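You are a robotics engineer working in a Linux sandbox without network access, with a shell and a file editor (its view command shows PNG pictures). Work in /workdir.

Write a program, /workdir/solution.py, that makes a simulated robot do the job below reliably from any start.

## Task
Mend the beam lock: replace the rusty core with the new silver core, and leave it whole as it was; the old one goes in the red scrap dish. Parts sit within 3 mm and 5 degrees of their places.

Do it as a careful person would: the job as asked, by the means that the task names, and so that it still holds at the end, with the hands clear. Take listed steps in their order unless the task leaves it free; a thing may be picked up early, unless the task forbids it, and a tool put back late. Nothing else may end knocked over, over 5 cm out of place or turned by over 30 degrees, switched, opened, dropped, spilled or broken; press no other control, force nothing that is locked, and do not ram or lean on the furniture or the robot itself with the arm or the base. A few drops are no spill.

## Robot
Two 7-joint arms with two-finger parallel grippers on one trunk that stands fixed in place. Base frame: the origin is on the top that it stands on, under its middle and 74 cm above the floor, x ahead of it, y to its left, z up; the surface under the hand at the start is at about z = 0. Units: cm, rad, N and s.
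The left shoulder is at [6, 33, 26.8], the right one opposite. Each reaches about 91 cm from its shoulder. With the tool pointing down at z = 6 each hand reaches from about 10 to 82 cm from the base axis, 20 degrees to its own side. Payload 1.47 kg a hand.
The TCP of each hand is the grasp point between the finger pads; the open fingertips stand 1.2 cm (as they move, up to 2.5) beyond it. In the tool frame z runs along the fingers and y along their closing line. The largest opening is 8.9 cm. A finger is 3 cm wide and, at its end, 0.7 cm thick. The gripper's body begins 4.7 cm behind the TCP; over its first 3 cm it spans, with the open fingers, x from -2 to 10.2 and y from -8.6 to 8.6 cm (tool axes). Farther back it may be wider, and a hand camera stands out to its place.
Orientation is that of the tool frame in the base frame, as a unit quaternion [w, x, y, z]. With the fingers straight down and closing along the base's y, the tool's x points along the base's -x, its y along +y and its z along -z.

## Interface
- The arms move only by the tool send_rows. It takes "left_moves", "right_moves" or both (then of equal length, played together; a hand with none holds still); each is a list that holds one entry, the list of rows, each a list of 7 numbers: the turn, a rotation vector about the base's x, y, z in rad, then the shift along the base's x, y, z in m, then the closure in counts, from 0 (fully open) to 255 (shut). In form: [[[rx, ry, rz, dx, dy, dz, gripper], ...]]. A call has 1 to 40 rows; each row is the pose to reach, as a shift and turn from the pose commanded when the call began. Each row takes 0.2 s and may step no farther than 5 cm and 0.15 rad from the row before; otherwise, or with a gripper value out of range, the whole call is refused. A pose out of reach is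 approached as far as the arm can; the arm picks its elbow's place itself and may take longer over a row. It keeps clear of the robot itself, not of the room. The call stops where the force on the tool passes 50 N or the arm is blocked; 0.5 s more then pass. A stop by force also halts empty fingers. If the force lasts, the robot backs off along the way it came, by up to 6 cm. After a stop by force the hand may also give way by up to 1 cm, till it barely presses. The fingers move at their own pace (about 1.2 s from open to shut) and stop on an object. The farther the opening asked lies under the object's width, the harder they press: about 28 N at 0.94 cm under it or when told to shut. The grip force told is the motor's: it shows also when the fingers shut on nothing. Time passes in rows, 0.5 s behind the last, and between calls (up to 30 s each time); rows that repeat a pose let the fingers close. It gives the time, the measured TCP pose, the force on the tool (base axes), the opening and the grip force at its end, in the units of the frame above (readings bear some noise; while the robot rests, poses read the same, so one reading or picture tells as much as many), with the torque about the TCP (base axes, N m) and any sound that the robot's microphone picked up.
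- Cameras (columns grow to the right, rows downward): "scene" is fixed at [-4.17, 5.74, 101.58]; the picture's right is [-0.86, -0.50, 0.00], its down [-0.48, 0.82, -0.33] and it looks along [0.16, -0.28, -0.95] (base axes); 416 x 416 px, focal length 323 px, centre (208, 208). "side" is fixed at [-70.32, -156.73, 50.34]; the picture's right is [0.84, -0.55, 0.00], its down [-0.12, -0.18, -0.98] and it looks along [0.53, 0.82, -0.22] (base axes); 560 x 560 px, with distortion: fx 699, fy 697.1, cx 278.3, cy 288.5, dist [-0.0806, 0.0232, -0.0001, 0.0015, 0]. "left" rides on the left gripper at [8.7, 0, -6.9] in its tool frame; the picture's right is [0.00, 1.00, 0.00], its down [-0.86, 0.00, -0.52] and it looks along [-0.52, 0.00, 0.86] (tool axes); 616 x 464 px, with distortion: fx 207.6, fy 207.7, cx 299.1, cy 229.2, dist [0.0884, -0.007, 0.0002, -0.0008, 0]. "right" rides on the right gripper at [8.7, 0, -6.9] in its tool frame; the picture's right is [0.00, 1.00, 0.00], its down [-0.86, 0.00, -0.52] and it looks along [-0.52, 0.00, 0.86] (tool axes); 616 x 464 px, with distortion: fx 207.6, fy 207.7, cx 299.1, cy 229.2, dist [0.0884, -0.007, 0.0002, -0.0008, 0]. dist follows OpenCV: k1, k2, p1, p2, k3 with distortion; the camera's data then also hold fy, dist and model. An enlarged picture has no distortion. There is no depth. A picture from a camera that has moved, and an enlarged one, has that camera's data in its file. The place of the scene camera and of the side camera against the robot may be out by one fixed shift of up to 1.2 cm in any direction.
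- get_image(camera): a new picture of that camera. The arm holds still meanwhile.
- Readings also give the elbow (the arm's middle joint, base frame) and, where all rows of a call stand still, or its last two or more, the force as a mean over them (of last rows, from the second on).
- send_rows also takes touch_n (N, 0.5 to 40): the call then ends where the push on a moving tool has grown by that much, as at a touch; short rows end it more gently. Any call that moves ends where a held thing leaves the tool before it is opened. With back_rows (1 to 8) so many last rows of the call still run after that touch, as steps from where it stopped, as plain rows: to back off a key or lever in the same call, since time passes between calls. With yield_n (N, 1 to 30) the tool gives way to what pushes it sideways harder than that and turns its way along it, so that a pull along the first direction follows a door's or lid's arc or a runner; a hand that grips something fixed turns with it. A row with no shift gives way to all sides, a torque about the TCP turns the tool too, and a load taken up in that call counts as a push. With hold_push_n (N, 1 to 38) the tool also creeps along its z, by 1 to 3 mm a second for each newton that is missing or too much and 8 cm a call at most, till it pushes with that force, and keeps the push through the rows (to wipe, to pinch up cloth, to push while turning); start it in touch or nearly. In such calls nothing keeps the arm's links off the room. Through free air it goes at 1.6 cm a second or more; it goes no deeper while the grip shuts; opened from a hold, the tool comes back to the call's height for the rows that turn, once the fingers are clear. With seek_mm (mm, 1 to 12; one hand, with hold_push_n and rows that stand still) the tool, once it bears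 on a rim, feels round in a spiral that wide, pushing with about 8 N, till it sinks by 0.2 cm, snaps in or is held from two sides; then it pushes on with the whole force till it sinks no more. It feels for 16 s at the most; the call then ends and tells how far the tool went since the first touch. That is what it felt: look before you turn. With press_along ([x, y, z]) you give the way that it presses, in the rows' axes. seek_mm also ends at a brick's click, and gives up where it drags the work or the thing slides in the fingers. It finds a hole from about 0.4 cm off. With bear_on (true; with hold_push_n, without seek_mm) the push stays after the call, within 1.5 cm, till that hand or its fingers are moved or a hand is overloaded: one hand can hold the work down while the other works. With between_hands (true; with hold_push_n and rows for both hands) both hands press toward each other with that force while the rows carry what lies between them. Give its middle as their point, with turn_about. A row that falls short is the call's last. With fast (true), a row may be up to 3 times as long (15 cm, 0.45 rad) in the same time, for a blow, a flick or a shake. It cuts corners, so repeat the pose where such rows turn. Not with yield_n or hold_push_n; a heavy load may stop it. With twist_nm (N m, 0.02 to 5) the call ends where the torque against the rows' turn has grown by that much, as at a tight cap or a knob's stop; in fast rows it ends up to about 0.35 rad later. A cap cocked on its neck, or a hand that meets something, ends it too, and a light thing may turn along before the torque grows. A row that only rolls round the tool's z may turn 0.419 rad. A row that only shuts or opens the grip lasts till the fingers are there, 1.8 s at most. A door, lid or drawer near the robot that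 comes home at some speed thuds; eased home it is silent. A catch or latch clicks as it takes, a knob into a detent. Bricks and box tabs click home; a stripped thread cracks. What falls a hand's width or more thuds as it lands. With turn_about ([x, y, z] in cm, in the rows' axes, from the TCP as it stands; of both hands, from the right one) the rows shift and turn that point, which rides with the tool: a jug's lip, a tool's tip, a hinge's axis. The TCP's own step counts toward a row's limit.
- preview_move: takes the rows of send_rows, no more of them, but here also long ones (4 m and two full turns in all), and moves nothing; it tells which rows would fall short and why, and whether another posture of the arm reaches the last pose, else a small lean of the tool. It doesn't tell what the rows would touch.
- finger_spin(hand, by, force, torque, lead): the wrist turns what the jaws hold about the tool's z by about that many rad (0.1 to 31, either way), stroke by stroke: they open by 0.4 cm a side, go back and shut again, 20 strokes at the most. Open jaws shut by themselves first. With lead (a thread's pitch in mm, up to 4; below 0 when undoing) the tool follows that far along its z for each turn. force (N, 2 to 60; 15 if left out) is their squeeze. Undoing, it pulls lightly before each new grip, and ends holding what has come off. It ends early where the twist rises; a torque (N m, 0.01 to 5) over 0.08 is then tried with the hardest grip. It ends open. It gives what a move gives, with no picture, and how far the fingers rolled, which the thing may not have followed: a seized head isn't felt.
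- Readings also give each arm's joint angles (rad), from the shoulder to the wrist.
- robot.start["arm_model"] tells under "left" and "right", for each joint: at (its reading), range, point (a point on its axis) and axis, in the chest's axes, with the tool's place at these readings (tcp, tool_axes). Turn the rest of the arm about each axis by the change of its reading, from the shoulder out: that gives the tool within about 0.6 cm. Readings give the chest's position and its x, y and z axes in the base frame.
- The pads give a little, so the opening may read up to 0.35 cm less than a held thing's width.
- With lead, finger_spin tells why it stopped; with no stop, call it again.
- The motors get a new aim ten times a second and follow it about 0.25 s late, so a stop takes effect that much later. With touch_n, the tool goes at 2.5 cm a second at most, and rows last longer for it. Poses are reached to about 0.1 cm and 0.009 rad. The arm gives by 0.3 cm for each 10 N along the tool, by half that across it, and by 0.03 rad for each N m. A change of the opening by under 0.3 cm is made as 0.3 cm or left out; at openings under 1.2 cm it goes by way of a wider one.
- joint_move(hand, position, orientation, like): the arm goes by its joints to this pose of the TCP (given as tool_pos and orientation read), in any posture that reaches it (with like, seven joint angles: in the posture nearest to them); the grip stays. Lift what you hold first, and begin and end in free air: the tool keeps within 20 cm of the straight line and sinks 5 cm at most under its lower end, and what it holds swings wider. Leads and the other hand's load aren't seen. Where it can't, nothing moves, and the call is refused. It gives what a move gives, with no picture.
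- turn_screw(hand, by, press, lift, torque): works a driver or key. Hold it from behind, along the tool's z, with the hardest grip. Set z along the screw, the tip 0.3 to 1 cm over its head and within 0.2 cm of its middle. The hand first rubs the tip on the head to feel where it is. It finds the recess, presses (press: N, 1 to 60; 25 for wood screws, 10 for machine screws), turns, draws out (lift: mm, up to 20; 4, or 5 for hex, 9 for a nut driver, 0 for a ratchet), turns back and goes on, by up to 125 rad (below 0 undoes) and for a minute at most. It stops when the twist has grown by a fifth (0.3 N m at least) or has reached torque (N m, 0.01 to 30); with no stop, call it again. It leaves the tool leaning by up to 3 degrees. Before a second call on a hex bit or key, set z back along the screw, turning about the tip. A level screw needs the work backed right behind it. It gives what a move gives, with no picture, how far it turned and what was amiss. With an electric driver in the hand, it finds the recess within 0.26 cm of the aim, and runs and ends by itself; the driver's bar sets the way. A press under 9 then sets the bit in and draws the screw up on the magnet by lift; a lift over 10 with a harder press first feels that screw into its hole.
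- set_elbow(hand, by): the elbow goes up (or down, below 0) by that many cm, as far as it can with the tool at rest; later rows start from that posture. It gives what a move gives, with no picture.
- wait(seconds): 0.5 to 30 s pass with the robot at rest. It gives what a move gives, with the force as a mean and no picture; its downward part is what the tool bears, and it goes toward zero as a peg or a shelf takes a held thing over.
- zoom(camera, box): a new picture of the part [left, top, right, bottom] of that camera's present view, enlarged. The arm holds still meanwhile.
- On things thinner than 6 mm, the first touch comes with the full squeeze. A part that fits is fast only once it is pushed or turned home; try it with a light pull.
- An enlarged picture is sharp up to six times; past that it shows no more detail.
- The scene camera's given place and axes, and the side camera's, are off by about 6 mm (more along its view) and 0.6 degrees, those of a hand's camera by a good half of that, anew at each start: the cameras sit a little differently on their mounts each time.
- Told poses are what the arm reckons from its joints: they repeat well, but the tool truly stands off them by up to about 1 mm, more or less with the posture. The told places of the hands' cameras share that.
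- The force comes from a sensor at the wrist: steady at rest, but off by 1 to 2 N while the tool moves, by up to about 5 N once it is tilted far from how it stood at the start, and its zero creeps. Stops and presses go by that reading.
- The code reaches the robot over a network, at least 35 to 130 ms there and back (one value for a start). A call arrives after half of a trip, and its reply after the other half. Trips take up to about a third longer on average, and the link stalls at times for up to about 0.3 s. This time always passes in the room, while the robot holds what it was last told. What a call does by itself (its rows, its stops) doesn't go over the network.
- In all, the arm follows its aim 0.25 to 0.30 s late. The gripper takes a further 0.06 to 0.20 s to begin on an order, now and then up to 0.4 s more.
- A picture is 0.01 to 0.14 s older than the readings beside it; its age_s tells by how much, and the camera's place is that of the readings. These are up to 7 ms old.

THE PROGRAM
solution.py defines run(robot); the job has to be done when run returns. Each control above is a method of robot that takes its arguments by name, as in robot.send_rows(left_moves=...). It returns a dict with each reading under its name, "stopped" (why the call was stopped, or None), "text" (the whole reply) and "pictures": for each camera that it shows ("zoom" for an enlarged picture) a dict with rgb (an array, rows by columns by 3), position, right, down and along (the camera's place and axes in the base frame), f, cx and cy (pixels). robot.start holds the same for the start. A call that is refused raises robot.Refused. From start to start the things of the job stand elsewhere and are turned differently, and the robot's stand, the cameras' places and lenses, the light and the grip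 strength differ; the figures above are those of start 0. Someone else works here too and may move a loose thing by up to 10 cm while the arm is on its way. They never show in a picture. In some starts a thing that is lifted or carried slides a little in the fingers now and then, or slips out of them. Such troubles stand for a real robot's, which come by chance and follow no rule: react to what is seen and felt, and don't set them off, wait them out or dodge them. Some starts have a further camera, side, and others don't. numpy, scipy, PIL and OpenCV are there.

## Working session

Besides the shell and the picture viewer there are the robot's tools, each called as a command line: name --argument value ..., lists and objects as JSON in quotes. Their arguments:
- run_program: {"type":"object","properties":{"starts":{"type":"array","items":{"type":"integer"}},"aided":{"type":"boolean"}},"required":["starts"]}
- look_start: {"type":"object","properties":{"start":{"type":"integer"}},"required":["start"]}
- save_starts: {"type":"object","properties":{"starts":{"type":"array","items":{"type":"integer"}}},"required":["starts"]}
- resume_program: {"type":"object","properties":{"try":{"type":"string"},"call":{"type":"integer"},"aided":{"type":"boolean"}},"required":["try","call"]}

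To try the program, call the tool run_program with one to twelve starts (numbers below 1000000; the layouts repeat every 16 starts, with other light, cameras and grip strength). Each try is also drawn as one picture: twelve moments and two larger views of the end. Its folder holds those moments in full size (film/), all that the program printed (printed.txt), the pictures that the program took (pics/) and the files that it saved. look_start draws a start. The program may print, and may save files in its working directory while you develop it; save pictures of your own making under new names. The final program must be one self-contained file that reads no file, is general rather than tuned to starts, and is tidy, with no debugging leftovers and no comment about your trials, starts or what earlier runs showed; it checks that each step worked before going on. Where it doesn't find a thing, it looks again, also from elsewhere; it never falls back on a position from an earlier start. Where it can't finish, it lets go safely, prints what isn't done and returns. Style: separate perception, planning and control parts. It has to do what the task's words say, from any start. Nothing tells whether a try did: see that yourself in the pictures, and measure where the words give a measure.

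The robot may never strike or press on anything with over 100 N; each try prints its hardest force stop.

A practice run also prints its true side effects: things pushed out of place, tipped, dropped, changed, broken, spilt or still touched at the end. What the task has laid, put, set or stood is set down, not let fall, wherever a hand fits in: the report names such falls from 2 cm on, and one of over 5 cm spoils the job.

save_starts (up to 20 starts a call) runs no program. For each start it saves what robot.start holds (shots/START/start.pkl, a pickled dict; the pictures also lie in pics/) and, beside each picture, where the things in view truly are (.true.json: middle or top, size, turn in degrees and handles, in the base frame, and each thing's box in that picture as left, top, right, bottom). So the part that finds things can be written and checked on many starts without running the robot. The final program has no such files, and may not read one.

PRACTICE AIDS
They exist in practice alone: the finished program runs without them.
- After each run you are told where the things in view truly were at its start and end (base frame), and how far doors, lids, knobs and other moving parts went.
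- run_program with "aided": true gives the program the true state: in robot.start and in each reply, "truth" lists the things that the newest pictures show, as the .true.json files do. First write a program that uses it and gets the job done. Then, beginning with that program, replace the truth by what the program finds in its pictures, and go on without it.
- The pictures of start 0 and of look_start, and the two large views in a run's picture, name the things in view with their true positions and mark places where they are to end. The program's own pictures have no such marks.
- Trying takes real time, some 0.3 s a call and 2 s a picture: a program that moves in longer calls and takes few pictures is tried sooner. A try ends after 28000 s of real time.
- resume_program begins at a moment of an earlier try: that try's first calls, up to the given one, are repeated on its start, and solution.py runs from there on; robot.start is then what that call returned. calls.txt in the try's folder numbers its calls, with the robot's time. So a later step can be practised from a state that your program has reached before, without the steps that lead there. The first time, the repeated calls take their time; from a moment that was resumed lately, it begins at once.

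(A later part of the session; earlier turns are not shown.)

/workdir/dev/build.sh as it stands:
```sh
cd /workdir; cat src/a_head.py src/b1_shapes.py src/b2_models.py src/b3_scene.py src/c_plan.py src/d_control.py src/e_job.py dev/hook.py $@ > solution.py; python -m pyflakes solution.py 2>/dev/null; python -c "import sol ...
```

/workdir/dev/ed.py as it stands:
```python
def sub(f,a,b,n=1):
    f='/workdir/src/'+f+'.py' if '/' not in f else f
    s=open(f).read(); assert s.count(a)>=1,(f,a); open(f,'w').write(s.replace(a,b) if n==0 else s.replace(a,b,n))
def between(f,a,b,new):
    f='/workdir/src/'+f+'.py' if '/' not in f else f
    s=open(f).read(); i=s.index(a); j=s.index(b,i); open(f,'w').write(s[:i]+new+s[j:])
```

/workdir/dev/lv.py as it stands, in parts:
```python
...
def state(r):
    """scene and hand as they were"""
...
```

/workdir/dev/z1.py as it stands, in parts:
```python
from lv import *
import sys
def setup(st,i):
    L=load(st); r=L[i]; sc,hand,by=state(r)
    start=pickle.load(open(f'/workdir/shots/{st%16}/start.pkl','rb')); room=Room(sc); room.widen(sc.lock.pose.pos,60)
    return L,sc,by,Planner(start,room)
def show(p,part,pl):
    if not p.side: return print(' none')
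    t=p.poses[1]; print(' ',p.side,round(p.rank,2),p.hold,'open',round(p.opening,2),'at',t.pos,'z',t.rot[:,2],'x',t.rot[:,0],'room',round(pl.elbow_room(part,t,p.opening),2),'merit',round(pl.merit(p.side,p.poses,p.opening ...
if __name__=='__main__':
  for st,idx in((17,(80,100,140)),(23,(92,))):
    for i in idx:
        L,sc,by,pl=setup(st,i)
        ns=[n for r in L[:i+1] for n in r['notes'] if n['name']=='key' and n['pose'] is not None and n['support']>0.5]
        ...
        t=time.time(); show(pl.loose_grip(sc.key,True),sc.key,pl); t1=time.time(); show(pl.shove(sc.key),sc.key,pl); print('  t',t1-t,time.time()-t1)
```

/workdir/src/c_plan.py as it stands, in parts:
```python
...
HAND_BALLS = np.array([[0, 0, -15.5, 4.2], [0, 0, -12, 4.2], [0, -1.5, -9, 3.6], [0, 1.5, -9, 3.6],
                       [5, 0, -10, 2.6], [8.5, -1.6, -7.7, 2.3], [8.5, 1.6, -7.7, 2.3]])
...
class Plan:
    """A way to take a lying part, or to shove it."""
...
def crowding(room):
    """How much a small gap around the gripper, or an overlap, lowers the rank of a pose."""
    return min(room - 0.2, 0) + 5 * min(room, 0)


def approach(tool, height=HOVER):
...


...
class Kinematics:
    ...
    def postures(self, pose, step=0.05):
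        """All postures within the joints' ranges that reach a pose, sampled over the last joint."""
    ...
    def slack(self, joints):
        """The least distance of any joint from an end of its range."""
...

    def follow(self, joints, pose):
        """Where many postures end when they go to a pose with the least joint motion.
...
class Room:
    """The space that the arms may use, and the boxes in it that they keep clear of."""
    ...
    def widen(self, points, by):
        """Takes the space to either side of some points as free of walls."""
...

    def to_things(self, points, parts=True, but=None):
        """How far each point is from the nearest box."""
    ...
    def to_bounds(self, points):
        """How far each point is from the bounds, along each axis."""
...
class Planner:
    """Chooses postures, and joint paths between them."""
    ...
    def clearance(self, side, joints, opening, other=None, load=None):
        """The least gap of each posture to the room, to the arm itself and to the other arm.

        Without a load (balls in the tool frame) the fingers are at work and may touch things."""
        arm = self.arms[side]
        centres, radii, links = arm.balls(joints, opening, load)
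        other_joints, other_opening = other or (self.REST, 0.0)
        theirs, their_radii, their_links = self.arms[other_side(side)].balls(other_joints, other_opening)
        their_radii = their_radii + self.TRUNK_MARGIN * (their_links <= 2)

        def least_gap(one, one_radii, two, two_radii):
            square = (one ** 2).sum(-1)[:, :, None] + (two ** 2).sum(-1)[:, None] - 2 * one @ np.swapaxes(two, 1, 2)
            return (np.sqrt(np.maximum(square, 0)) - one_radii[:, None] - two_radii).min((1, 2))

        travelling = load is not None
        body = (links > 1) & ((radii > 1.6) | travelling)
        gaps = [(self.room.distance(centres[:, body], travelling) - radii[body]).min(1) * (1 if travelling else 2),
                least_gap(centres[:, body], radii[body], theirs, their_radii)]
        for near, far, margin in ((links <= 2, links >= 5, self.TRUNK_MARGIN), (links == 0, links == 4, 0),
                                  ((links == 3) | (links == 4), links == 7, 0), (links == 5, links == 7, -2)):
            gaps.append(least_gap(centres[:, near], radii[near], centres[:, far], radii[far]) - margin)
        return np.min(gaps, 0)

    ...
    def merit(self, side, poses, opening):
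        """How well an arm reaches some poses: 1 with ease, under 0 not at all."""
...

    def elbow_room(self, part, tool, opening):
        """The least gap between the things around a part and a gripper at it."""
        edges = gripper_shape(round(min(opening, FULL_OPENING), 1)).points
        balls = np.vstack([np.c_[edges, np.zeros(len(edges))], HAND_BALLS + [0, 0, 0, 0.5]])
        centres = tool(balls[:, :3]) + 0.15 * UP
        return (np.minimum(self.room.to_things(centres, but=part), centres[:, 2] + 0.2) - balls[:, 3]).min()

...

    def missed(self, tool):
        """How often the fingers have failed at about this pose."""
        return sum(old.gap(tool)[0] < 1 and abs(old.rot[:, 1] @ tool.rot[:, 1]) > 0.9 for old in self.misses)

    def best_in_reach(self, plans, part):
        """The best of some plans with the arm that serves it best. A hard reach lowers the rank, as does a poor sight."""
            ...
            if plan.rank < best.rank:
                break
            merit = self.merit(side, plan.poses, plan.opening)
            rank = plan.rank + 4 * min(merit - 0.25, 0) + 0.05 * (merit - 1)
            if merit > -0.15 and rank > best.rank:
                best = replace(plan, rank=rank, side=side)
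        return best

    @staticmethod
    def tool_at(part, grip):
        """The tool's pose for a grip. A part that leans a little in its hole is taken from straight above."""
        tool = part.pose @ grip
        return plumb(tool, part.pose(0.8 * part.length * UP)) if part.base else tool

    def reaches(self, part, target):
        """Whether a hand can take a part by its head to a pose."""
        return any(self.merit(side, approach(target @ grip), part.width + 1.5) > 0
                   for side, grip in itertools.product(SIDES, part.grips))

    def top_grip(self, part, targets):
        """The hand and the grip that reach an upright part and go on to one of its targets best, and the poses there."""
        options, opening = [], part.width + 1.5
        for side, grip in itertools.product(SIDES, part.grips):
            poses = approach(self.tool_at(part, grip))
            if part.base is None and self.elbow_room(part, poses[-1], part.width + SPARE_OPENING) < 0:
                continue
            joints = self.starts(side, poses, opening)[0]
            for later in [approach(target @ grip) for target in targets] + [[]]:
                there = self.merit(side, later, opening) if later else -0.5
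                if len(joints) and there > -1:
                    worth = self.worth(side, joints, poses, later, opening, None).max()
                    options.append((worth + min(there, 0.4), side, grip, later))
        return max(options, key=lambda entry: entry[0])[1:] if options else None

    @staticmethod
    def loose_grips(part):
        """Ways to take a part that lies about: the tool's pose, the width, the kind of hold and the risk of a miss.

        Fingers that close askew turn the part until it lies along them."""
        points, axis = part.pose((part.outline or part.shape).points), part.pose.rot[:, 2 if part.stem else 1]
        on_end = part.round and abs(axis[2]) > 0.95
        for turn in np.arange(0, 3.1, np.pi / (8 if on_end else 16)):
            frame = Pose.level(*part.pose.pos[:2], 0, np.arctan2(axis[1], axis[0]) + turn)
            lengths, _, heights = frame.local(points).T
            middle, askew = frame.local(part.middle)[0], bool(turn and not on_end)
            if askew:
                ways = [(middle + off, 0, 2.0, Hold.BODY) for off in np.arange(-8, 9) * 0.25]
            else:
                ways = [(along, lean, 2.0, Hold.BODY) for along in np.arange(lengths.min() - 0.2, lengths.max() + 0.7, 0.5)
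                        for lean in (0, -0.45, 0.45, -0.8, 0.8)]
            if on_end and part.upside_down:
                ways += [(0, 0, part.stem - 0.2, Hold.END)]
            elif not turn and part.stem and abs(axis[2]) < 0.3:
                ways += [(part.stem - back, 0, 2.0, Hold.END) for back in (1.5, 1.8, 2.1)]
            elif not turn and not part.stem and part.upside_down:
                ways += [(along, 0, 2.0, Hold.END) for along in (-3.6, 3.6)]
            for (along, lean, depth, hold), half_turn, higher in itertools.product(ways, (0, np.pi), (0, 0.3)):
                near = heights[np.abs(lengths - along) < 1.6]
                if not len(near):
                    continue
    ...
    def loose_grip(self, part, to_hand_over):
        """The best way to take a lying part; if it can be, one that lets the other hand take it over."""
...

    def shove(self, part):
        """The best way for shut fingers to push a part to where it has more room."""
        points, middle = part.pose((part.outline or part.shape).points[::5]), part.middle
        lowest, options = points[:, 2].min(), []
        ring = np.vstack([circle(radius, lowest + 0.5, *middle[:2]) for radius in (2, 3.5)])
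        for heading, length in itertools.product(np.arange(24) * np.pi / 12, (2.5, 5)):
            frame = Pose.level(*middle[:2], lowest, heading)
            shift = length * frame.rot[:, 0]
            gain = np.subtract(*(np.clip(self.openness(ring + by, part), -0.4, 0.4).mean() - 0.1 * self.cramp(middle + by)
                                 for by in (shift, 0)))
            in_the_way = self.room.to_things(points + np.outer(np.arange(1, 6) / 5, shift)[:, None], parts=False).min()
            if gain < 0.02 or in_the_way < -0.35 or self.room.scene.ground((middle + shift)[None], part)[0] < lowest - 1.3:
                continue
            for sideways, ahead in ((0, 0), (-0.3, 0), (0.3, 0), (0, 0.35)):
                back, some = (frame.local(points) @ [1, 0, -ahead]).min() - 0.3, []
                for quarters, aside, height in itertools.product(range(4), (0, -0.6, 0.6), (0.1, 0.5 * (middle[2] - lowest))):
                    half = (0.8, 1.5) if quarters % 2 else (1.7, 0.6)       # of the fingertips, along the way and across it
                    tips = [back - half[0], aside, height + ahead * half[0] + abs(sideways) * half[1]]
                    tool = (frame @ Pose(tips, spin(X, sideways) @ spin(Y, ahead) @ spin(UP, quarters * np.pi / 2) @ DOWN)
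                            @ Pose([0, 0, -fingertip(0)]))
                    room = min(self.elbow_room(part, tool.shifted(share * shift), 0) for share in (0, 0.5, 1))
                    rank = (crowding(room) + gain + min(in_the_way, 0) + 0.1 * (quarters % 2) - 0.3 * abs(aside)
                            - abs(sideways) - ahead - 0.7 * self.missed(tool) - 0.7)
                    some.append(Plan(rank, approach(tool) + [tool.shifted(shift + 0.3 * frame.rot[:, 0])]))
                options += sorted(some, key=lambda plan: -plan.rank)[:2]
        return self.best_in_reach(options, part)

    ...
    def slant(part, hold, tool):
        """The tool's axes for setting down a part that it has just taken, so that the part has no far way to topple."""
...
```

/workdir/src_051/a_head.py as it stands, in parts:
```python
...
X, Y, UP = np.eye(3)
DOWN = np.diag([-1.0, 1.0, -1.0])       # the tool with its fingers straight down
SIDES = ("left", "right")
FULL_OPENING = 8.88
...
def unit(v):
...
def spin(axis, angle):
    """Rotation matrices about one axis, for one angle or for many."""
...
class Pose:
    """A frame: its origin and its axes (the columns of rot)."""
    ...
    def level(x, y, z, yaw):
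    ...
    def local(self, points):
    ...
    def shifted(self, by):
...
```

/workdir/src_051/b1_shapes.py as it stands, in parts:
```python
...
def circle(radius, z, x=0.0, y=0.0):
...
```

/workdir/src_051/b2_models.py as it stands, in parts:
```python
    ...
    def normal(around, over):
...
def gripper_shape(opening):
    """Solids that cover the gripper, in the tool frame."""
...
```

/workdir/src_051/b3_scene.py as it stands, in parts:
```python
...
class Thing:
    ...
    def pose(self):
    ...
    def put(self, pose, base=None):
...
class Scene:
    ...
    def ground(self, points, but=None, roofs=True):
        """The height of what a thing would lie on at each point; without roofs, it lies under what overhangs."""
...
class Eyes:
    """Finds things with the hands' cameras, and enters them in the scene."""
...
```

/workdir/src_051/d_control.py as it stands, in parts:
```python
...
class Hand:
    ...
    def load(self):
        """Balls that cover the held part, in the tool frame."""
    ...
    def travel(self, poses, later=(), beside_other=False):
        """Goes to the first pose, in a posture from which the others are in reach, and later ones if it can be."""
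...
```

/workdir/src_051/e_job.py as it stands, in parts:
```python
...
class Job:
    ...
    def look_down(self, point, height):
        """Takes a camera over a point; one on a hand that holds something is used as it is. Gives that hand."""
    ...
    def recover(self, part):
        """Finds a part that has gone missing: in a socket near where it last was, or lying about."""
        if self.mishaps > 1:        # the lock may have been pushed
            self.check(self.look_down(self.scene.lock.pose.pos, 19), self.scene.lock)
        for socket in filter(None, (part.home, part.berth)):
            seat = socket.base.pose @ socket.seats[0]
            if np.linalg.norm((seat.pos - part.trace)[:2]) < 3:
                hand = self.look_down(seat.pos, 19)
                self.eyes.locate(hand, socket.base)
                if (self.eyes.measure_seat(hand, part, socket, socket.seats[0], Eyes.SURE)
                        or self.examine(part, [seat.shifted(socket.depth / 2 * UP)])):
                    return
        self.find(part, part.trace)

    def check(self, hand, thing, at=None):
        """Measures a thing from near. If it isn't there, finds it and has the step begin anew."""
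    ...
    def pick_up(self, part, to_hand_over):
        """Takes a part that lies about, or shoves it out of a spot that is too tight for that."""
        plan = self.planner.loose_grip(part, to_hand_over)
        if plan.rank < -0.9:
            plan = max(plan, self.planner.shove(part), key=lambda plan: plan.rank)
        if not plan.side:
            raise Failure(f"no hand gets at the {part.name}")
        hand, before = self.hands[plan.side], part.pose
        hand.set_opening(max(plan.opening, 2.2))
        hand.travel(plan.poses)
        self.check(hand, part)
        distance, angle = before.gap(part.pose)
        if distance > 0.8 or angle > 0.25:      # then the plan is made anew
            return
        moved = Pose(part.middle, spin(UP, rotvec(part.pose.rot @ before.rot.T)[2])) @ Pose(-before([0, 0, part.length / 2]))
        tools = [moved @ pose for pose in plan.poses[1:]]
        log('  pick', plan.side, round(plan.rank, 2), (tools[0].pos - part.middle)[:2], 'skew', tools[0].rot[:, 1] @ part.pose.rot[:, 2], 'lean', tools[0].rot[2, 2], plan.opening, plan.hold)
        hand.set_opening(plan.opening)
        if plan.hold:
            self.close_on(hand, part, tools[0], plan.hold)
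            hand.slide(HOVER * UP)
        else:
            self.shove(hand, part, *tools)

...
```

```bash
cd /workdir/dev; python - <<'E'
from ed import *
between('c_plan','    def elbow_room(','    def missed(','''    def elbow_rooms(self, part, places, rots, opening, every=1):
        """The least gap between the things around a part and a gripper, for many places and axes of its tool."""
        edges = gripper_shape(round(min(opening, FULL_OPENING), 1)).points[::every]
        balls = np.vstack([np.c_[edges, np.zeros(len(edges))], HAND_BALLS + [0, 0, 0, 0.5]])
        centres = balls[:, :3] @ np.swapaxes(rots, -1, -2) + np.expand_dims(places + 0.15 * UP, -2)
        return np.min([self.room.to_things(centres, but=part), centres[..., 2] + 0.2, self.to_columns(centres) - 6.5]
                      - balls[:, 3], (0, -1))

    def elbow_room(self, part, tool, opening):
        return self.elbow_rooms(part, tool.pos, tool.rot, opening)

    def openness(self, points, but=None):
        """How far each point is from the things and from the walls."""
        return np.minimum(self.room.to_things(points, but=but), self.room.to_bounds(points)[:, :2].min(1))

    def to_columns(self, points):
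        """How far each point is from the axis of the nearer arm's column."""
        return np.min([np.linalg.norm((points - arm.shoulder)[..., :2], axis=-1) for arm in self.arms.values()], 0)

    def cramp(self, points):
        """How far each point lies within the zones around the columns and the mast where the hands are hindered."""
        return np.maximum(15 - self.to_columns(points), 13 - np.linalg.norm(points[..., :2], axis=-1)).clip(0)

    def blindness(self, tool, point):
        """How much of the place around a point is hidden from the camera of a tool at a pose."""
        around = circle(1.5, max(point[2], 0.4), *point[:2])
        sights = around + np.linspace(0, 1, 30)[:, None, None] ** 2 * (tool(Eyes.MOUNT.pos) - around)
        blocked = self.room.to_things(sights, parts=False) < -0.1
        return (blocked.any(0) & ~blocked[0]).mean()

''')
between('c_plan','    def shove(','    @staticmethod\n    def slant(','''    @staticmethod
    def pushes(points):
        """Ways for shut fingers to push a part along x, in a level frame under its middle: places, axes and risks."""
        tips = gripper_shape(0).points
        leans = [(0, 0)] + list(itertools.product((0.25, 0.5, 0.8), np.arange(8) * np.pi / 4))
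        top, ways = points[:, 2].max(), []
        for (lean, toward), quarters in itertools.product(leans, range(4)):
            rot = spin(UP, toward) @ spin(Y, lean) @ spin(UP, quarters * np.pi / 2 - toward) @ DOWN
            x, y, z = (tips @ rot.T).T
            for height, aside in itertools.product(np.arange(0.1, max(top - 0.25, 0.2), 0.9)[:2], (0, -0.6, 0.6)):
                rise = height + 0.15 - z.min()
                working, low = y[z < z.min() + 0.3], x[z + rise < top + 0.3]
                across = aside - (working.min() + working.max()) / 2
                if working.min() + across < points[:, 1].max() - 0.2 and working.max() + across > points[:, 1].min() + 0.2:
                    ways.append(([points[:, 0].min() - 0.3 - low.max(), across, rise], rot,
                                 lean + 0.3 * abs(aside) + 0.2 * height + 0.1 * (np.ptp(working) < 2)))
        return [np.array(column) for column in zip(*ways)]

    def shove(self, part):
        """The best way for shut fingers to push a part to where it has more room."""
        points, middle = part.pose((part.outline or part.shape).points[::5]), part.middle
        scene, lowest, options = self.room.scene, points[:, 2].min(), []
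        ring = np.vstack([circle(radius, lowest + 0.5, *middle[:2]) for radius in (2, 3.5)])
        nearest = min((scene.lock, scene.stand, scene.dish), key=lambda thing: np.linalg.norm(thing.pose.pos - middle))
        for heading, length in itertools.product(nearest.pose.yaw + np.arange(24) * np.pi / 12, (2.5, 5)):
            frame = Pose.level(*middle[:2], lowest, heading)
            shift = length * frame.rot[:, 0]
            gain = np.subtract(*(np.clip(self.openness(ring + by, part), -0.4, 0.4).mean() - 0.1 * self.cramp(middle + by)
                                 for by in (shift, 0)))
            in_the_way = self.room.to_things(points + np.outer(np.arange(1, 6) / 5, shift)[:, None], parts=False).min()
            if gain < 0.02 or in_the_way < -0.35 or scene.ground((middle + shift)[None], part)[0] < lowest - 1.3:
                continue
            places, rots, risks = self.pushes(frame.local(points))
            places, rots = frame(places), frame.rot @ rots
            rough = self.elbow_rooms(part, places + np.outer([0, 1], shift)[:, None], rots, 0, every=5).min(0)
            for k in np.argsort(risks - crowding(rough))[:16]:
                tool = Pose(places[k], rots[k])
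                room = self.elbow_rooms(part, tool.pos + np.outer([0, 0.33, 0.67, 1], shift), tool.rot, 0).min()
                if room > -0.5:
                    options.append(Plan(crowding(room) + gain + min(in_the_way, 0) - risks[k] - 0.7 * self.missed(tool) - 0.6,
                                        approach(tool) + [tool.shifted(shift + 0.3 * frame.rot[:, 0])]))
        return self.best_in_reach(sorted(options, key=lambda plan: -plan.rank)[:120], part)

''')
sub('c_plan','return min(room - 0.2, 0) + 5 * min(room, 0)','return np.minimum(room - 0.2, 0) + 5 * np.minimum(room, 0)')
E
python z1.py
```

```text
17 80 [22.64 39.01  0.3 ] [ 0.99 -0.14 -0.04] lock [20.47 17.72  0.06] -1.6727275908159007 stand [19.91 46.53 -0.02] -1.534328787389849
  left -4.21 Hold.BODY open 6.34 at [22.65 39.76  2.54] z [ 0.  0. -1.] x [-0.05  1.    0.  ] room -0.16 merit 0.01 blind 0.041666666666666664 shift [0. 0. 0.]
  left -3.27 None open 0 at [18.79 39.68  2.96] z [-0.33 -0.35 -0.88] x [-0.94  0.03  0.34] room -0.04 merit -0.15 blind 0.0 shift [5.3  0.19 0.  ]
  t 2.3952441215515137 1.5900943279266357
17 100 [22.6  39.02  0.36] [ 0.99 -0.15 -0.01] lock [20.46 17.72  0.01] -1.6725632375247366 stand [19.91 46.53 -0.02] -1.534328787389849
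  left -3.55 Hold.BODY open 5.59 at [23.57 40.53  2.78] z [ 0.  0. -1.] x [-0.34 -0.94  0.  ] room 0.01 merit 0.22 blind 0.5416666666666666 shift [0. 0. 0.]
  left -2.65 None open 0 at [18.94 39.7   3.09] z [-0.33 -0.35 -0.88] x [-0.94  0.03  0.34] room 0.05 merit -0.09 blind 0.0 shift [5.3  0.19 0.  ]
  t 1.9826860427856445 1.48545503616333
17 140 [22.56 38.94  0.32] [ 0.99 -0.15  0.02] lock [20.46 17.65  0.  ] -1.6727739245431268 stand [19.91 46.53 -0.02] -1.534328787389849
  left -3.38 Hold.BODY open 5.59 at [23.52 40.46  2.77] z [ 0.  0. -1.] x [0.34 0.94 0.  ] room -0.0 merit 0.23 blind 0.041666666666666664 shift [0. 0. 0.]
  left -2.66 None open 0 at [18.9  39.62  3.08] z [-0.33 -0.35 -0.88] x [-0.94  0.03  0.34] room 0.05 merit -0.09 blind 0.041666666666666664 shift [5.3  0.19 0.  ]
  t 1.9941787719726562 1.476416826248169
23 92 [6.25 0.05 0.32] [-0.12 -0.99  0.01] lock [ 22.98 -14.71  -0.  ] -1.569647246543937 stand [17.33 14.64 -0.01] -1.5032862471869273
 none
  left -4.58 None open 0 at [7.69 4.79 2.45] z [-0.72 -0.05 -0.7 ] x [ 0.07 -1.    0.  ] room -0.32 merit 0.04 blind 0.0 shift [ 0.19 -2.79  0.  ]
  t 1.6763536930084229 7.514685392379761
```

```bash
cd /workdir/dev; cat > z2.py <<'E'
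from z1 import *
def parts(pl,side,poses,opening):
    arm=pl.arms[side]; out=[]
    for pose in poses[1:]:
        j=arm.postures(pose,0.1)
        if not len(j): out.append(None); continue
        there,fr=arm.follow(j,pose)
        m=np.array([pl.clearance(side,there,opening,None)/5,(fr-1.5)/7,arm.slack(there)/0.35,(1.7-np.abs(there[:,1]))/0.7])
        k=m.min(0).argmax(); out.append(m[:,k])
    return out
for st,i in((17,100),(23,92)):
    L,sc,by,pl=setup(st,i)
    ns=[n for r in L[:i+1] for n in r['notes'] if n['name']=='key' and n['pose'] is not None and n['support']>0.5]
    sc.key.put(Pose(*ns[-1]['pose']))
    pl.best_in_reach=lambda o,p:o
    o=pl.shove(sc.key); print(len(o))
    for p in o[:14]:
        t=p.poses[1]; print(round(p.rank,2),t.pos,t.rot[:,2],t.rot[:,0],round(pl.elbow_room(sc.key,t,0),2),(p.poses[2].pos-t.pos)[:2],[round(pl.merit(s,p.poses,0),2) for s in SIDES],parts(pl,'left',p.poses,0)[0])
E
python z2.py
```

```text
51
-1.24 [18.94 39.7   3.09] [-0.33 -0.35 -0.88] [-0.94  0.03  0.34] 0.05 [5.3  0.19] [np.float64(-0.09), np.float64(-1.0)] [-0.09  1.44  0.58  2.1 ]
-1.36 [18.94 39.7   3.09] [-0.33 -0.35 -0.88] [-0.94  0.03  0.34] 0.05 [2.8 0.1] [np.float64(-0.09), np.float64(-1.0)] [-0.09  1.44  0.58  2.1 ]
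-1.69 [17.94 39.8   2.71] [ 0.01 -0.25 -0.97] [1.   0.04 0.  ] -0.11 [5.3  0.19] [np.float64(-0.18), np.float64(-1.0)] [-0.18  0.98  0.07 -0.18]
-2.21 [18.56 39.68  3.09] [ 0.35 -0.33 -0.88] [0.94 0.1  0.34] -0.1 [5.3  0.19] [np.float64(-0.06), np.float64(-1.0)] [-0.06  0.8   0.29  0.6 ]
-2.33 [17.94 39.8   2.71] [ 0.01 -0.25 -0.97] [1.   0.04 0.  ] -0.11 [2.8 0.1] [np.float64(-0.19), np.float64(-1.0)] [-0.18  0.98  0.07 -0.18]
-2.66 [19.22 39.68  3.06] [-0.49 -0.53 -0.7 ] [-0.85  0.12  0.51] -0.11 [5.3  0.19] [np.float64(0.03), np.float64(-1.0)] [0.03 0.63 0.6  1.74]
-2.66 [17.96 39.37  2.69] [ 0.02 -0.48 -0.88] [1.   0.04 0.  ] -0.26 [5.3  0.19] [np.float64(-0.04), np.float64(-1.0)] [-0.04  1.01  0.03  1.89]
-2.72 [17.94 39.97  2.69] [ 0.02 -0.48 -0.88] [1.   0.04 0.  ] 0.02 [5.3  0.19] [np.float64(0.0), np.float64(-1.0)] [0.   1.05 0.21 1.92]
-2.75 [18.71 40.13  3.09] [ 0.25 -0.41 -0.88] [ 0.93 -0.15  0.34] -0.28 [ 5.17 -1.18] [np.float64(-0.16), np.float64(-1.0)] [0.12 1.06 0.31 0.83]
-2.77 [19.22 39.68  3.06] [-0.49 -0.53 -0.7 ] [-0.85  0.12  0.51] -0.11 [2.8 0.1] [np.float64(-0.07), np.float64(-1.0)] [0.03 0.63 0.6  1.74]
-2.79 [17.96 39.37  2.69] [ 0.02 -0.48 -0.88] [1.   0.04 0.  ] -0.26 [2.8 0.1] [np.float64(-0.04), np.float64(-1.0)] [-0.04  1.01  0.03  1.89]
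-2.81 [19.48 40.54  3.06] [-0.61 -0.38 -0.7 ] [-0.79  0.34  0.51] -0.05 [ 2.73 -0.63] [np.float64(-0.07), np.float64(-1.0)] [0.   0.59 1.45 1.87]
-2.84 [17.94 39.97  2.69] [ 0.02 -0.48 -0.88] [1.   0.04 0.  ] 0.02 [2.8 0.1] [np.float64(0.0), np.float64(-1.0)] [0.   1.05 0.21 1.92]
-2.87 [18.09 39.98  2.69] [ 0.02 -0.48 -0.88] [-1.   -0.04  0.  ] 0.02 [5.3  0.19] [np.float64(0.0), np.float64(-1.0)] [0.   0.98 0.06 1.92]
13
-3.63 [7.69 4.79 2.45] [-0.72 -0.05 -0.7 ] [ 0.07 -1.    0.  ] -0.32 [ 0.36 -5.29] [np.float64(0.0), np.float64(0.0)] [0.09 0.76 1.36 1.89]
-3.66 [7.7  4.64 2.45] [-0.72 -0.05 -0.7 ] [-0.07  1.    0.  ] -0.3 [ 0.36 -5.29] [np.float64(0.0), np.float64(0.0)] [0.08 0.78 0.22 1.82]
-3.69 [7.69 4.79 2.45] [-0.72 -0.05 -0.7 ] [ 0.07 -1.    0.  ] -0.32 [ 0.19 -2.79] [np.float64(0.04), np.float64(0.04)] [0.09 0.76 1.36 1.89]
-3.7 [7.7  4.64 2.45] [-0.72 -0.05 -0.7 ] [-0.07  1.    0.  ] -0.3 [ 0.19 -2.79] [np.float64(0.04), np.float64(0.04)] [0.08 0.78 0.22 1.82]
-4.27 [ 7.68 -3.67  2.99] [-0.72 -0.05 -0.7 ] [-0.7  -0.05  0.72] 0.42 [-0.19  2.79] [np.float64(-0.03), np.float64(-0.03)] [0.42 1.32 1.98 1.35]
-4.31 [7.17 3.85 2.99] [-0.72 -0.05 -0.7 ] [-0.7  -0.05  0.72] 0.32 [ 0.36 -5.29] [np.float64(-0.13), np.float64(-0.14)] [0.42 0.83 1.35 1.71]
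-4.56 [ 7.13 -4.05  2.99] [-0.05  0.72 -0.7 ] [-0.05  0.7   0.72] 0.62 [-0.19  2.79] [np.float64(-0.17), np.float64(-0.17)] [0.14 1.27 0.31 1.42]
-4.57 [7.17 3.85 2.99] [-0.72 -0.05 -0.7 ] [-0.7  -0.05  0.72] 0.32 [ 0.19 -2.79] [np.float64(-0.13), np.float64(-0.14)] [0.42 0.83 1.35 1.71]
-4.68 [ 7.68 -3.67  2.99] [-0.72 -0.05 -0.7 ] [-0.7  -0.05  0.72] 0.42 [-0.36  5.29] [np.float64(-0.03), np.float64(-0.03)] [0.42 1.32 1.98 1.35]
-4.83 [ 8.31 -4.38  2.45] [-0.72 -0.05 -0.7 ] [ 0.07 -1.   -0.  ] -0.49 [-0.36  5.29] [np.float64(-0.05), np.float64(-0.05)] [-0.05  1.28  2.09  1.4 ]
-4.86 [ 8.32 -4.53  2.45] [-0.72 -0.05 -0.7 ] [-0.07  1.    0.  ] -0.49 [-0.36  5.29] [np.float64(-0.05), np.float64(-0.05)] [-0.05  1.33  1.17  1.34]
-5.09 [ 8.31 -4.38  2.45] [-0.72 -0.05 -0.7 ] [ 0.07 -1.   -0.  ] -0.49 [-0.19  2.79] [np.float64(-0.05), np.float64(-0.05)] [-0.05  1.28  2.09  1.4 ]
-5.12 [ 8.32 -4.53  2.45] [-0.72 -0.05 -0.7 ] [-0.07  1.    0.  ] -0.49 [-0.19  2.79] [np.float64(-0.05), np.float64(-0.05)] [-0.05  1.33  1.17  1.34]
```

```bash
cd /workdir/dev; python - <<'E'
from ed import *
sub('c_plan','body = (links > 1) & ((radii > 1.6) | travelling)','body = (links > 1) & ((radii > 2.1) | travelling)')
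sub('c_plan','itertools.product((0.25, 0.5, 0.8), np.arange(8) * np.pi / 4)','itertools.product((0.22, 0.45, 0.62, 0.8), np.arange(8) * np.pi / 4)')
sub('c_plan','''        return np.min([self.room.to_things(centres, but=part), centres[..., 2] + 0.2, self.to_columns(centres) - 6.5]
                      - balls[:, 3], (0, -1))''','''        gaps = [self.openness(centres, part), centres[..., 2] + 0.2, self.to_columns(centres) - 6.5]
        return (np.min(gaps, 0) - balls[:, 3]).min(-1)''')
sub('c_plan','self.room.to_bounds(points)[:, :2].min(1))','self.room.to_bounds(points)[..., :2].min(-1))')
E
python z1.py; python z2.py | sed -n '1,5p;16,22p'; cat mk_res.py; cat exp_res.py
```

```text
17 80 [22.64 39.01  0.3 ] [ 0.99 -0.14 -0.04] lock [20.47 17.72  0.06] -1.6727275908159007 stand [19.91 46.53 -0.02] -1.534328787389849
  left -2.94 Hold.BODY open 6.29 at [22.64 39.01  2.25] z [ 0.  0. -1.] x [0.14 0.99 0.  ] room -0.38 merit 0.6 blind 0.041666666666666664 shift [0. 0. 0.]
  left -1.33 None open 0 at [18.71 39.82  2.94] z [-0.3  -0.32 -0.9 ] x [-0.95  0.02  0.31] room 0.04 merit 0.34 blind 0.0 shift [5.3  0.19 0.  ]
  t 2.182541847229004 1.4516732692718506
17 100 [22.6  39.02  0.36] [ 0.99 -0.15 -0.01] lock [20.46 17.72  0.01] -1.6725632375247366 stand [19.91 46.53 -0.02] -1.534328787389849
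  left -3.11 Hold.BODY open 6.28 at [22.59 39.02  2.67] z [ 0.  0. -1.] x [0.15 0.99 0.  ] room -0.33 merit 0.64 blind 0.041666666666666664 shift [0. 0. 0.]
  left -1.22 None open 0 at [18.78 39.83  3.07] z [-0.3  -0.32 -0.9 ] x [-0.95  0.02  0.31] room 0.05 merit 0.35 blind 0.0 shift [5.3  0.19 0.  ]
  t 2.212113380432129 1.430816650390625
17 140 [22.56 38.94  0.32] [ 0.99 -0.15  0.02] lock [20.46 17.65  0.  ] -1.6727739245431268 stand [19.91 46.53 -0.02] -1.534328787389849
  left -3.17 Hold.BODY open 6.28 at [22.55 38.94  2.66] z [ 0.  0. -1.] x [0.15 0.99 0.  ] room -0.3 merit 0.65 blind 0.041666666666666664 shift [0. 0. 0.]
  left -1.23 None open 0 at [18.73 39.76  3.06] z [-0.3  -0.32 -0.9 ] x [-0.95  0.02  0.31] room 0.05 merit 0.33 blind 0.041666666666666664 shift [5.3  0.19 0.  ]
  t 2.0100860595703125 1.4786384105682373
23 92 [6.25 0.05 0.32] [-0.12 -0.99  0.01] lock [ 22.98 -14.71  -0.  ] -1.569647246543937 stand [17.33 14.64 -0.01] -1.5032862471869273
 none
  left -4.58 None open 0 at [7.69 4.79 2.45] z [-0.72 -0.05 -0.7 ] x [ 0.07 -1.    0.  ] room -0.32 merit 0.04 blind 0.0 shift [ 0.19 -2.79  0.  ]
  t 1.6883561611175537 8.037620782852173
54
-1.19 [18.78 39.83  3.07] [-0.3  -0.32 -0.9 ] [-0.95  0.02  0.31] 0.05 [5.3  0.19] [np.float64(0.35), np.float64(-1.0)] [0.36 1.35 0.46 2.01]
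-1.31 [18.78 39.83  3.07] [-0.3  -0.32 -0.9 ] [-0.95  0.02  0.31] 0.05 [2.8 0.1] [np.float64(0.33), np.float64(-1.0)] [0.36 1.35 0.46 2.01]
-1.34 [18.93 39.92  3.11] [-0.4  -0.43 -0.81] [-0.91  0.06  0.41] 0.07 [5.3  0.19] [np.float64(0.64), np.float64(-1.0)] [0.72 1.56 0.87 2.29]
-1.45 [18.93 39.92  3.11] [-0.4  -0.43 -0.81] [-0.91  0.06  0.41] 0.07 [2.8 0.1] [np.float64(0.72), np.float64(-1.0)] [0.72 1.56 0.87 2.29]
13
-3.63 [7.69 4.79 2.45] [-0.72 -0.05 -0.7 ] [ 0.07 -1.    0.  ] -0.32 [ 0.36 -5.29] [np.float64(0.0), np.float64(0.0)] [0.09 0.76 1.36 1.89]
-3.66 [7.7  4.64 2.45] [-0.72 -0.05 -0.7 ] [-0.07  1.    0.  ] -0.3 [ 0.36 -5.29] [np.float64(0.0), np.float64(0.0)] [0.08 0.78 0.22 1.82]
-3.69 [7.69 4.79 2.45] [-0.72 -0.05 -0.7 ] [ 0.07 -1.    0.  ] -0.32 [ 0.19 -2.79] [np.float64(0.04), np.float64(0.04)] [0.09 0.76 1.36 1.89]
-3.7 [7.7  4.64 2.45] [-0.72 -0.05 -0.7 ] [-0.07  1.    0.  ] -0.3 [ 0.19 -2.79] [np.float64(0.04), np.float64(0.04)] [0.08 0.78 0.22 1.82]
-4.27 [ 7.68 -3.67  2.99] [-0.72 -0.05 -0.7 ] [-0.7  -0.05  0.72] 0.42 [-0.19  2.79] [np.float64(0.42), np.float64(0.42)] [0.42 1.32 1.98 1.35]
-4.31 [7.17 3.85 2.99] [-0.72 -0.05 -0.7 ] [-0.7  -0.05  0.72] 0.32 [ 0.36 -5.29] [np.float64(0.42), np.float64(0.42)] [0.42 0.83 1.35 1.71]
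from lv import *
import base64
start,run,i,lost,first,last=int(sys.argv[1]),int(sys.argv[2]),int(sys.argv[3]),sys.argv[4],int(sys.argv[5]),int(sys.argv[6])
L=load(start,run); r=L[i]; st=pickle.load(open(f'/workdir/shots/{start%16}/start.pkl','rb'))
mounts={}
for q in L[:i+1]:
    m=Pose(*q['hands'][q['side']][0]).inverse()@Pose(*q['camera']); mounts[q['side']]=(m.pos,m.rot)
old=dict(start={k:st[k] for k in ('arm_model','chest position')},scene=r['scene'],mounts=mounts,lost=lost,trace=r['point'],first=first,last=last)
open('/workdir/dev/state.py','w').write('\nSTATE='+repr(base64.b64encode(pickle.dumps(old)))+'\n')
print(r['point'],r['scene'].keys())

# resumes a try with the scene as it was logged at a view
import base64
def run(robot):
    old=pickle.loads(base64.b64decode(STATE)); st=dict(old['start'])
    print([k for k in robot.start if 'left' not in k and 'right' not in k])
    st.update({k:v for k,v in robot.start.items() if k!='pictures'})
    st.update({k:v for k,v in robot.wait(seconds=0.5).items() if k!='pictures'})
    st['pictures']={s:robot.get_image(camera=s)['pictures'][s] for s in SIDES}
    spy=Spy(robot); spy.start=st
    try:
        job=Job(spy); by={t.name:t for t in job.scene.things}
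        for t in job.scene.things:
            p,b=old['scene'].get(t.name,(None,None)); t.put(p and Pose(*p),by.get(b))
        job.eyes.mounts={s:Pose(*m) for s,m in old['mounts'].items()}
        job.room.widen(job.scene.lock.pose.pos,60)
        by[old['lost']].trace=np.array(old['trace']); by[old['lost']].fallen=True
        steps=job.steps()[old['first']:old['last']]; job.steps=lambda:steps
        print(job.do())
    finally: finish()
```

```bash
cd /workdir/dev; python - <<'E'
from ed import *
sub('e_job','''        if self.mishaps > 1:        # the lock may have been pushed
            self.check(self.look_down(self.scene.lock.pose.pos, 19), self.scene.lock)
''','''        for thing in (self.scene.lock, self.scene.stand, self.scene.dish):      # these may have been pushed
            if self.mishaps > 1 and (thing is self.scene.lock or np.linalg.norm(thing.pose.pos - part.trace) < 15):
                self.check(self.look_down(thing.pose.pos, 19), thing)
''')
sub('e_job','''        hand.travel(plan.poses)
        self.check(hand, part)
''','''        hand.travel(plan.poses)
        if self.planner.blindness(hand.pose, part.middle) < 0.35:
            self.check(hand, part)
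''')
E
cat > mc.py <<'E'
from z1 import *
import os
rng=np.random.default_rng(int(sys.argv[1])); N=int(sys.argv[2])
runs=[300+k for k in range(3,15)]+[17,23,20,26,31]
pool=[]
for st in runs:
    try: L=load(st)
    except Exception: continue
    r=[r for r in L if len(r['scene'])>=8][0]; r={k:v for k,v in r.items() if k!='png'}; pool.append((st,r)); del L
res=[]
for n in range(N):
    st,r=pool[rng.integers(len(pool))]; sc,hand,by=state(r)
    start=pickle.load(open(f'/workdir/shots/{st%16}/start.pkl','rb')); room=Room(sc); room.widen(sc.lock.pose.pos,60); pl=Planner(start,room)
    part=[sc.key,sc.pin,sc.plate,sc.new_core,sc.old_core][rng.integers(5)]
    for p in (sc.key,sc.pin): p.put(p.berth.seats[0],sc.stand)
    goal=sc.dish if part is sc.old_core else sc.stand
    while True:
        mid=sc.lock.pose.pos+rng.random()*(goal.pose.pos-sc.lock.pose.pos)+rng.normal(0,6,3); mid[2]=0
        rest=part.rests[0]; pose=Pose.level(*mid,rng.random()*7)@rest; pose=pose.shifted((mid-pose([0,0,part.length/2]))*[1,1,0])
        pts=pose(part.shape.points[::5]); part.put(pose)
        o=min(pl.openness(pts,part).min(),pl.to_columns(pts).min()-6.5)
        if 0<o<1.5 and mid[0]>0 and sc.ground(mid[None],part,roofs=False)[0]==0 and sc.leaflet.pose.local(mid)[1]<0: break
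    t=time.time(); tr=[]; ok=False; m0=part.middle
    for k in range(5):
        p=pl.loose_grip(part,part is not sc.old_core)
        if p.rank<-0.9: p=max(p,pl.shove(part),key=lambda p:p.rank)
        if not p.side: tr.append('none'); break
        rm=pl.elbow_room(part,p.poses[1],p.opening)
        if not p.hold: rm=min(rm,pl.elbow_room(part,p.poses[2],0))
        tr.append(f"{'G' if p.hold else 'S'}{p.rank:.1f}/r{rm:.2f}/m{pl.merit(p.side,p.poses,p.opening):.2f}")
        if p.hold: ok=rm>-0.15; break
        d=p.poses[2].pos-p.poses[1].pos; pl.misses.append(p.poses[1]); part.put(part.pose.shifted(d-0.3*unit(d)))
    print(st%16,part.name,m0[:2],'lock',sc.lock.pose.local(m0)[:2],'OK' if ok else 'FAIL',*tr,round(time.time()-t),flush=True)
E
(OMP_NUM_THREADS=1 timeout 560 python mc.py 1 80 > mc1.txt 2>&1 &) ; OMP_NUM_THREADS=1 timeout 560 python mc.py 2 80 > mc2.txt 2>&1; sleep 3; cat mc1.txt mc2.txt | wc -l; cat mc1.txt mc2.txt | grep -c OK; cat mc1.txt mc2.txt | grep -v "OK"; cat mc1.txt mc2.txt | grep OK | grep "r-0\.[1-9]"
```

```text
148
134
15 ring pin [12.21  9.77] lock [-5.18 -5.18] FAIL G-4.0/r-0.35/m0.11 7
2 plate [ 14.96 -32.82] lock [10.93 -6.38] FAIL S-5.3/r-0.46/m0.09 none 11
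1 key [16.72 29.78] lock [-11.54  -4.97] FAIL none 6
8 key [ 30.32 -14.21] lock [0.81 5.95] FAIL none 7
9 plate [ 9.19 -6.57] lock [ 1.8  -7.42] FAIL none 4
15 key [ 8.11 24.5 ] lock [-20.38  -5.64] FAIL none 6
2 key [ 16.09 -26.22] lock [ 4.35 -5.18] FAIL none 6
0 rusty core [ 12.89 -37.31] lock [14.29 -9.38] FAIL S-2.3/r-0.01/m0.10 S-2.4/r0.06/m0.13 S-2.4/r0.02/m0.09 S-3.6/r-0.21/m0.06 S-3.9/r-0.37/m0.07 49
7 plate [ 30.51 -16.89] lock [1.97 7.68] FAIL none 2
6 new core [5.84 3.47] lock [-6.91 -9.39] FAIL S-1.3/r0.09/m0.24 S-4.3/r-0.35/m0.32 none 31
1 key [13.76 28.14] lock [-9.76 -7.83] FAIL S-5.1/r-0.33/m-0.11 S-1.5/r0.60/m0.66 G-5.0/r-0.42/m0.07 19
5 plate [16.63 26.58] lock [-10.95  -5.55] FAIL G-5.1/r-0.31/m-0.10 5
7 new core [ 29.35 -18.61] lock [3.69 6.53] FAIL G-4.0/r-0.41/m0.23 12
15 ring pin [7.61 1.24] lock [  2.06 -11.62] FAIL S-3.6/r-0.20/m0.06 S-1.5/r-0.04/m0.38 S-1.4/r0.28/m0.28 S-2.4/r-0.08/m0.16 S-2.3/r0.01/m0.25 45
8 plate [31.18 -5.32] lock [-8.06  7.09] OK G-2.2/r-0.14/m0.77 3
9 rusty core [ 11.43 -26.28] lock [21.52 -5.28] OK S-2.9/r-0.37/m0.30 G-1.7/r0.07/m0.08 23
7 rusty core [ 14.78 -29.58] lock [14.76 -7.97] OK S-1.7/r-0.05/m0.30 S-4.1/r-0.26/m0.08 S-3.8/r-0.23/m0.15 G-1.8/r0.10/m0.21 31
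0 ring pin [ 28.85 -20.26] lock [-3.76  5.44] OK G-2.5/r-0.12/m0.15 8
1 plate [16.23 35.04] lock [-16.88  -6.07] OK G-2.9/r-0.12/m0.10 3
8 plate [17.04 -9.02] lock [-4.8  -7.16] OK G-2.2/r-0.14/m0.41 9
```

```bash
cd /workdir/dev; python - <<'E'
from lv import *
L=load(17,51); print([(i,L[i]['call']) for i in range(76,84)])
L=load(23,51); print([(i,L[i]['call']) for i in range(88,len(L))])
E
grep -n "^take\|^put\|^fit\|TROUBLE" ../runs/051_start17/log.txt | head -20;  grep -n "^take\|^put\|^fit\|TROUBLE" ../runs/051_start23/log.txt | head -20
```

```text
[(76, 565), (77, 566), (78, 571), (79, 577), (80, 578), (81, 585), (82, 598), (83, 599)]
[(88, 664), (89, 665), (90, 666), (91, 679), (92, 680)]
21:take the key out
29:  TROUBLE the key left the fingers
38:take the ring pin out
53:take the plate off
60:  TROUBLE the plate left the fingers
82:put the rusty core in the scrap dish
100:fit the new core
122:fit the plate
143:fit the ring pin
152:  TROUBLE the ring pin left the fingers
180:fit the key
182:  TROUBLE the key is not where it was
195:  TROUBLE the left arm finds no way to [23. 40.  3.]
197:  TROUBLE the key is not where it was
210:  TROUBLE the fingers missed the key
219:  TROUBLE the fingers missed the key
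225:  TROUBLE the fingers missed the key
228:  TROUBLE the key is not where it was
240:  TROUBLE the fingers missed the key
256:  TROUBLE the fingers missed the key
26:take the key out
41:take the ring pin out
57:take the plate off
78:put the rusty core in the scrap dish
87:  TROUBLE the rusty core left the fingers
104:fit the new core
112:  TROUBLE the new core left the fingers
136:fit the plate
143:  TROUBLE the plate left the fingers
163:  TROUBLE the plate left the fingers
212:fit the ring pin
231:fit the key
241:  TROUBLE the key left the fingers
254:  TROUBLE no hand gets at the key
255:  TROUBLE no hand gets at the key
256:  TROUBLE no hand gets at the key
257:  TROUBLE no hand gets at the key
258:  TROUBLE no hand gets at the key
259:  TROUBLE no hand gets at the key
260:  TROUBLE no hand gets at the key
```

```bash
cd /workdir/dev; python mk_res.py 17 51 79 key 8 10; cd ..; sh dev/build.sh dev/state.py dev/exp_res.py; sed -n 575,578p runs/051_start17/calls.txt | cut -c1-150
```

```text
[19.95 39.42  0.  ] dict_keys(['beam lock', 'stand', 'scrap dish', 'leaflet', 'ring pin', 'plate', 'rusty core', 'new core'])
575 786.1 s preview_move
576 787.1 s send_rows
577 787.2 s zoom
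578 787.8 s zoom
```

resume_program --try "051_start17" --call 578 --aided true

```text
start 17: the program ran to its end; ended at 1024 s after 142 calls; force stops 0; side effects: none; picture: runs/052_start17/film.png
truly, at the start (base frame, cm): carrier beam middle [20.5, 17.7, 4.2], turned -96.0 degrees; new silver core middle [25.8, 54.3, 0.9], turned -13.0 degrees; retaining plate middle [20.5, 17.7, 8.1], turned -96.0 degrees; ring pin middle [23.3, 17.4, 8.5], turned -96.0 degrees; blue key middle [20.5, 17.7, 8.8], turned -96.0 degrees; rusty core middle [20.5, 17.7, 6.9], turned -96.0 degrees; scrap dish top [12.8, -15.1, 0.4], turned -87.0 degrees; beam lock leaflet middle [41.9, 21.6, 13.3], turned -83.0 degrees; core stand middle [19.8, 46.5, 1.2], turned -88.0 degrees
truly, at the end (base frame, cm): carrier beam middle [20.4, 17.7, 4.2], turned -96.0 degrees; new silver core middle [20.4, 17.7, 6.9], turned -96.0 degrees; retaining plate middle [20.4, 17.7, 8.1], turned -96.0 degrees; ring pin middle [23.2, 17.4, 8.5], turned -94.0 degrees; blue key middle [20.4, 17.6, 8.8], turned 85.0 degrees; rusty core middle [12.8, -15.0, 2.0], turned 87.0 degrees; scrap dish top [12.8, -15.1, 0.4], turned -87.0 degrees; beam lock leaflet middle [42.4, 21.5, 13.3], turned -84.0 degrees; green t-shirt middle [31.3, -44.7, 4.1], its own corners (two of the hem, then the upper outer ends) [[44.4, -44.8, 0.3], [29.7, -47.1, 0.2], [41.0, -34.2, 0.1], [39.8, -51.4, 0.1]], the middle of its top edge [18.3, -42.1, 0.8], 13% lying open
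['stopped', 'text', 't', 'chest position', 'chest axes', '6.04 times; it has an f, cx and cy of its own', 'truth', 'pictures', 'arm_model']
([], None)
 cpu 49
```

```bash
cd /workdir; grep -v "discover\|by joints" runs/052_start17/log.txt | cut -c1-170 | head -50; cd dev; python - <<'E'
from lv import *
L=load(17,51); last=None
for i,r in enumerate(L):
    t=r['truth'].get('beam lock leaflet')
    if t and t['centre']!=last: print('51',i,r['call'],t['centre']); last=t['centre']
L=load(17,52)
for i,r in enumerate(L):
    t=r['truth'].get('beam lock leaflet')
    if t and t['centre']!=last: print('52',i,r['call'],t['centre']); last=t['centre']
E
python mk_res.py 23 51 91 key 8 10; cd ..; sh dev/build.sh dev/state.py dev/exp_res.py
```

```text
fit the key
   [2] locate l key 0.7 err [-0.01 -0.06 -0.02] yaw 179.4 tilt 90.6/90
  pick left -1.33 [-3.82  0.85] skew -0.21 lean -0.9 0 None
   shoved [ 5.28  0.16 -0.  ] [-0.02  0.02 -0.  ]
   [5] locate l key 0.49 err [ 0.05  0.06 -0.  ] yaw 179.9 tilt 89.9/90
  pick left -2.72 [ 1.91 -0.33] skew -0.71 lean -1.0 4.0 Hold.BODY
   closing [-0.01  0.02 -0.38] None
   width 2.79
  bare 0.0 6
   STOP 44 send_rows stopped in row 20 (left hand): the force on the tool changed by as much as was asked; the commanded pose now lies on the row's line, as far along as 
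  set down key [-0.03 -0.01  0.  ]
   [9] resolve l key 0.61 err [0.06 0.06 0.02] yaw 179.8 tilt 89.2/90
   [10] resolve l key 0.61 err [0.06 0.06 0.02] yaw 179.8 tilt 89.2/90
   [11] locate l key 0.59 err [ 0.    0.06 -0.  ] yaw -179.4 tilt 90.3/90
  pick left 0.91 [-1.78  0.8 ] skew -0.0 lean -1.0 1.71 Hold.END
   STOP 67 send_rows stopped in row 12 (left hand): the force on the tool changed by as much as was asked; the commanded pose now lies on the row's line, as far along as 
   closing [ 0.06  0.04 -0.03] stopped in row 12 (left hand): the force on the tool changed by as much as was asked; the commanded pose now lies on the row's line, as far
   width 0.72
   [12] offer r key 0.65 err [-0.02  0.01 -0.  ] yaw -179.9 tilt 45.7/45
  both [-0.6  0.3 -0.2] [ 0.2 -0.9 -0.2]
   [13] hold r key 0.63 err [-0.04 -0.06  0.01] yaw 178.5 tilt 45.8/45
   slid [ 0.05  0.01 -0.  ] [0.   0.03 0.01]
   [14] locate r beam lock 0.69 err [ 0.08 -0.03] yaw -0.0 tilt 0.0/0
   [15] hold r key 0.59 err [0.05 0.07 0.05] yaw 179.0 tilt 0.1/1
   slid [ 0.   -0.02  0.  ] [0. 0. 0.]
   STOP 111 send_rows stopped in row 29 (right hand): the force on the tool changed by as much as was asked; the commanded pose now lies on the row's line, as far along a
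   touch [ 0.5  1.8 -1.7] 1.25
   press [-0.5 -1.7  6.4] 0.73 snap
  insert key 14 [0. 0.] 0 -0.05 snap
   press [-1.2 -2.5 11.4] 0.63 snap
   [16] locate r beam lock 0.67 err [ 0.08 -0.03] yaw 0.1 tilt 0.0/0
   [17] seat r key 0.65 err [0.08 0.03 0.09] yaw 179.5 tilt 2.2/1
  seated 0.06 0.04 snap
take the hands away
51 0 26 [41.9, 21.6, 13.3]
52 6 42 [42.4, 21.6, 13.3]
52 7 49 [42.4, 21.5, 13.3]
[ 5.35 -0.69  0.  ] dict_keys(['beam lock', 'stand', 'scrap dish', 'leaflet', 'ring pin', 'plate', 'rusty core', 'new core'])
```

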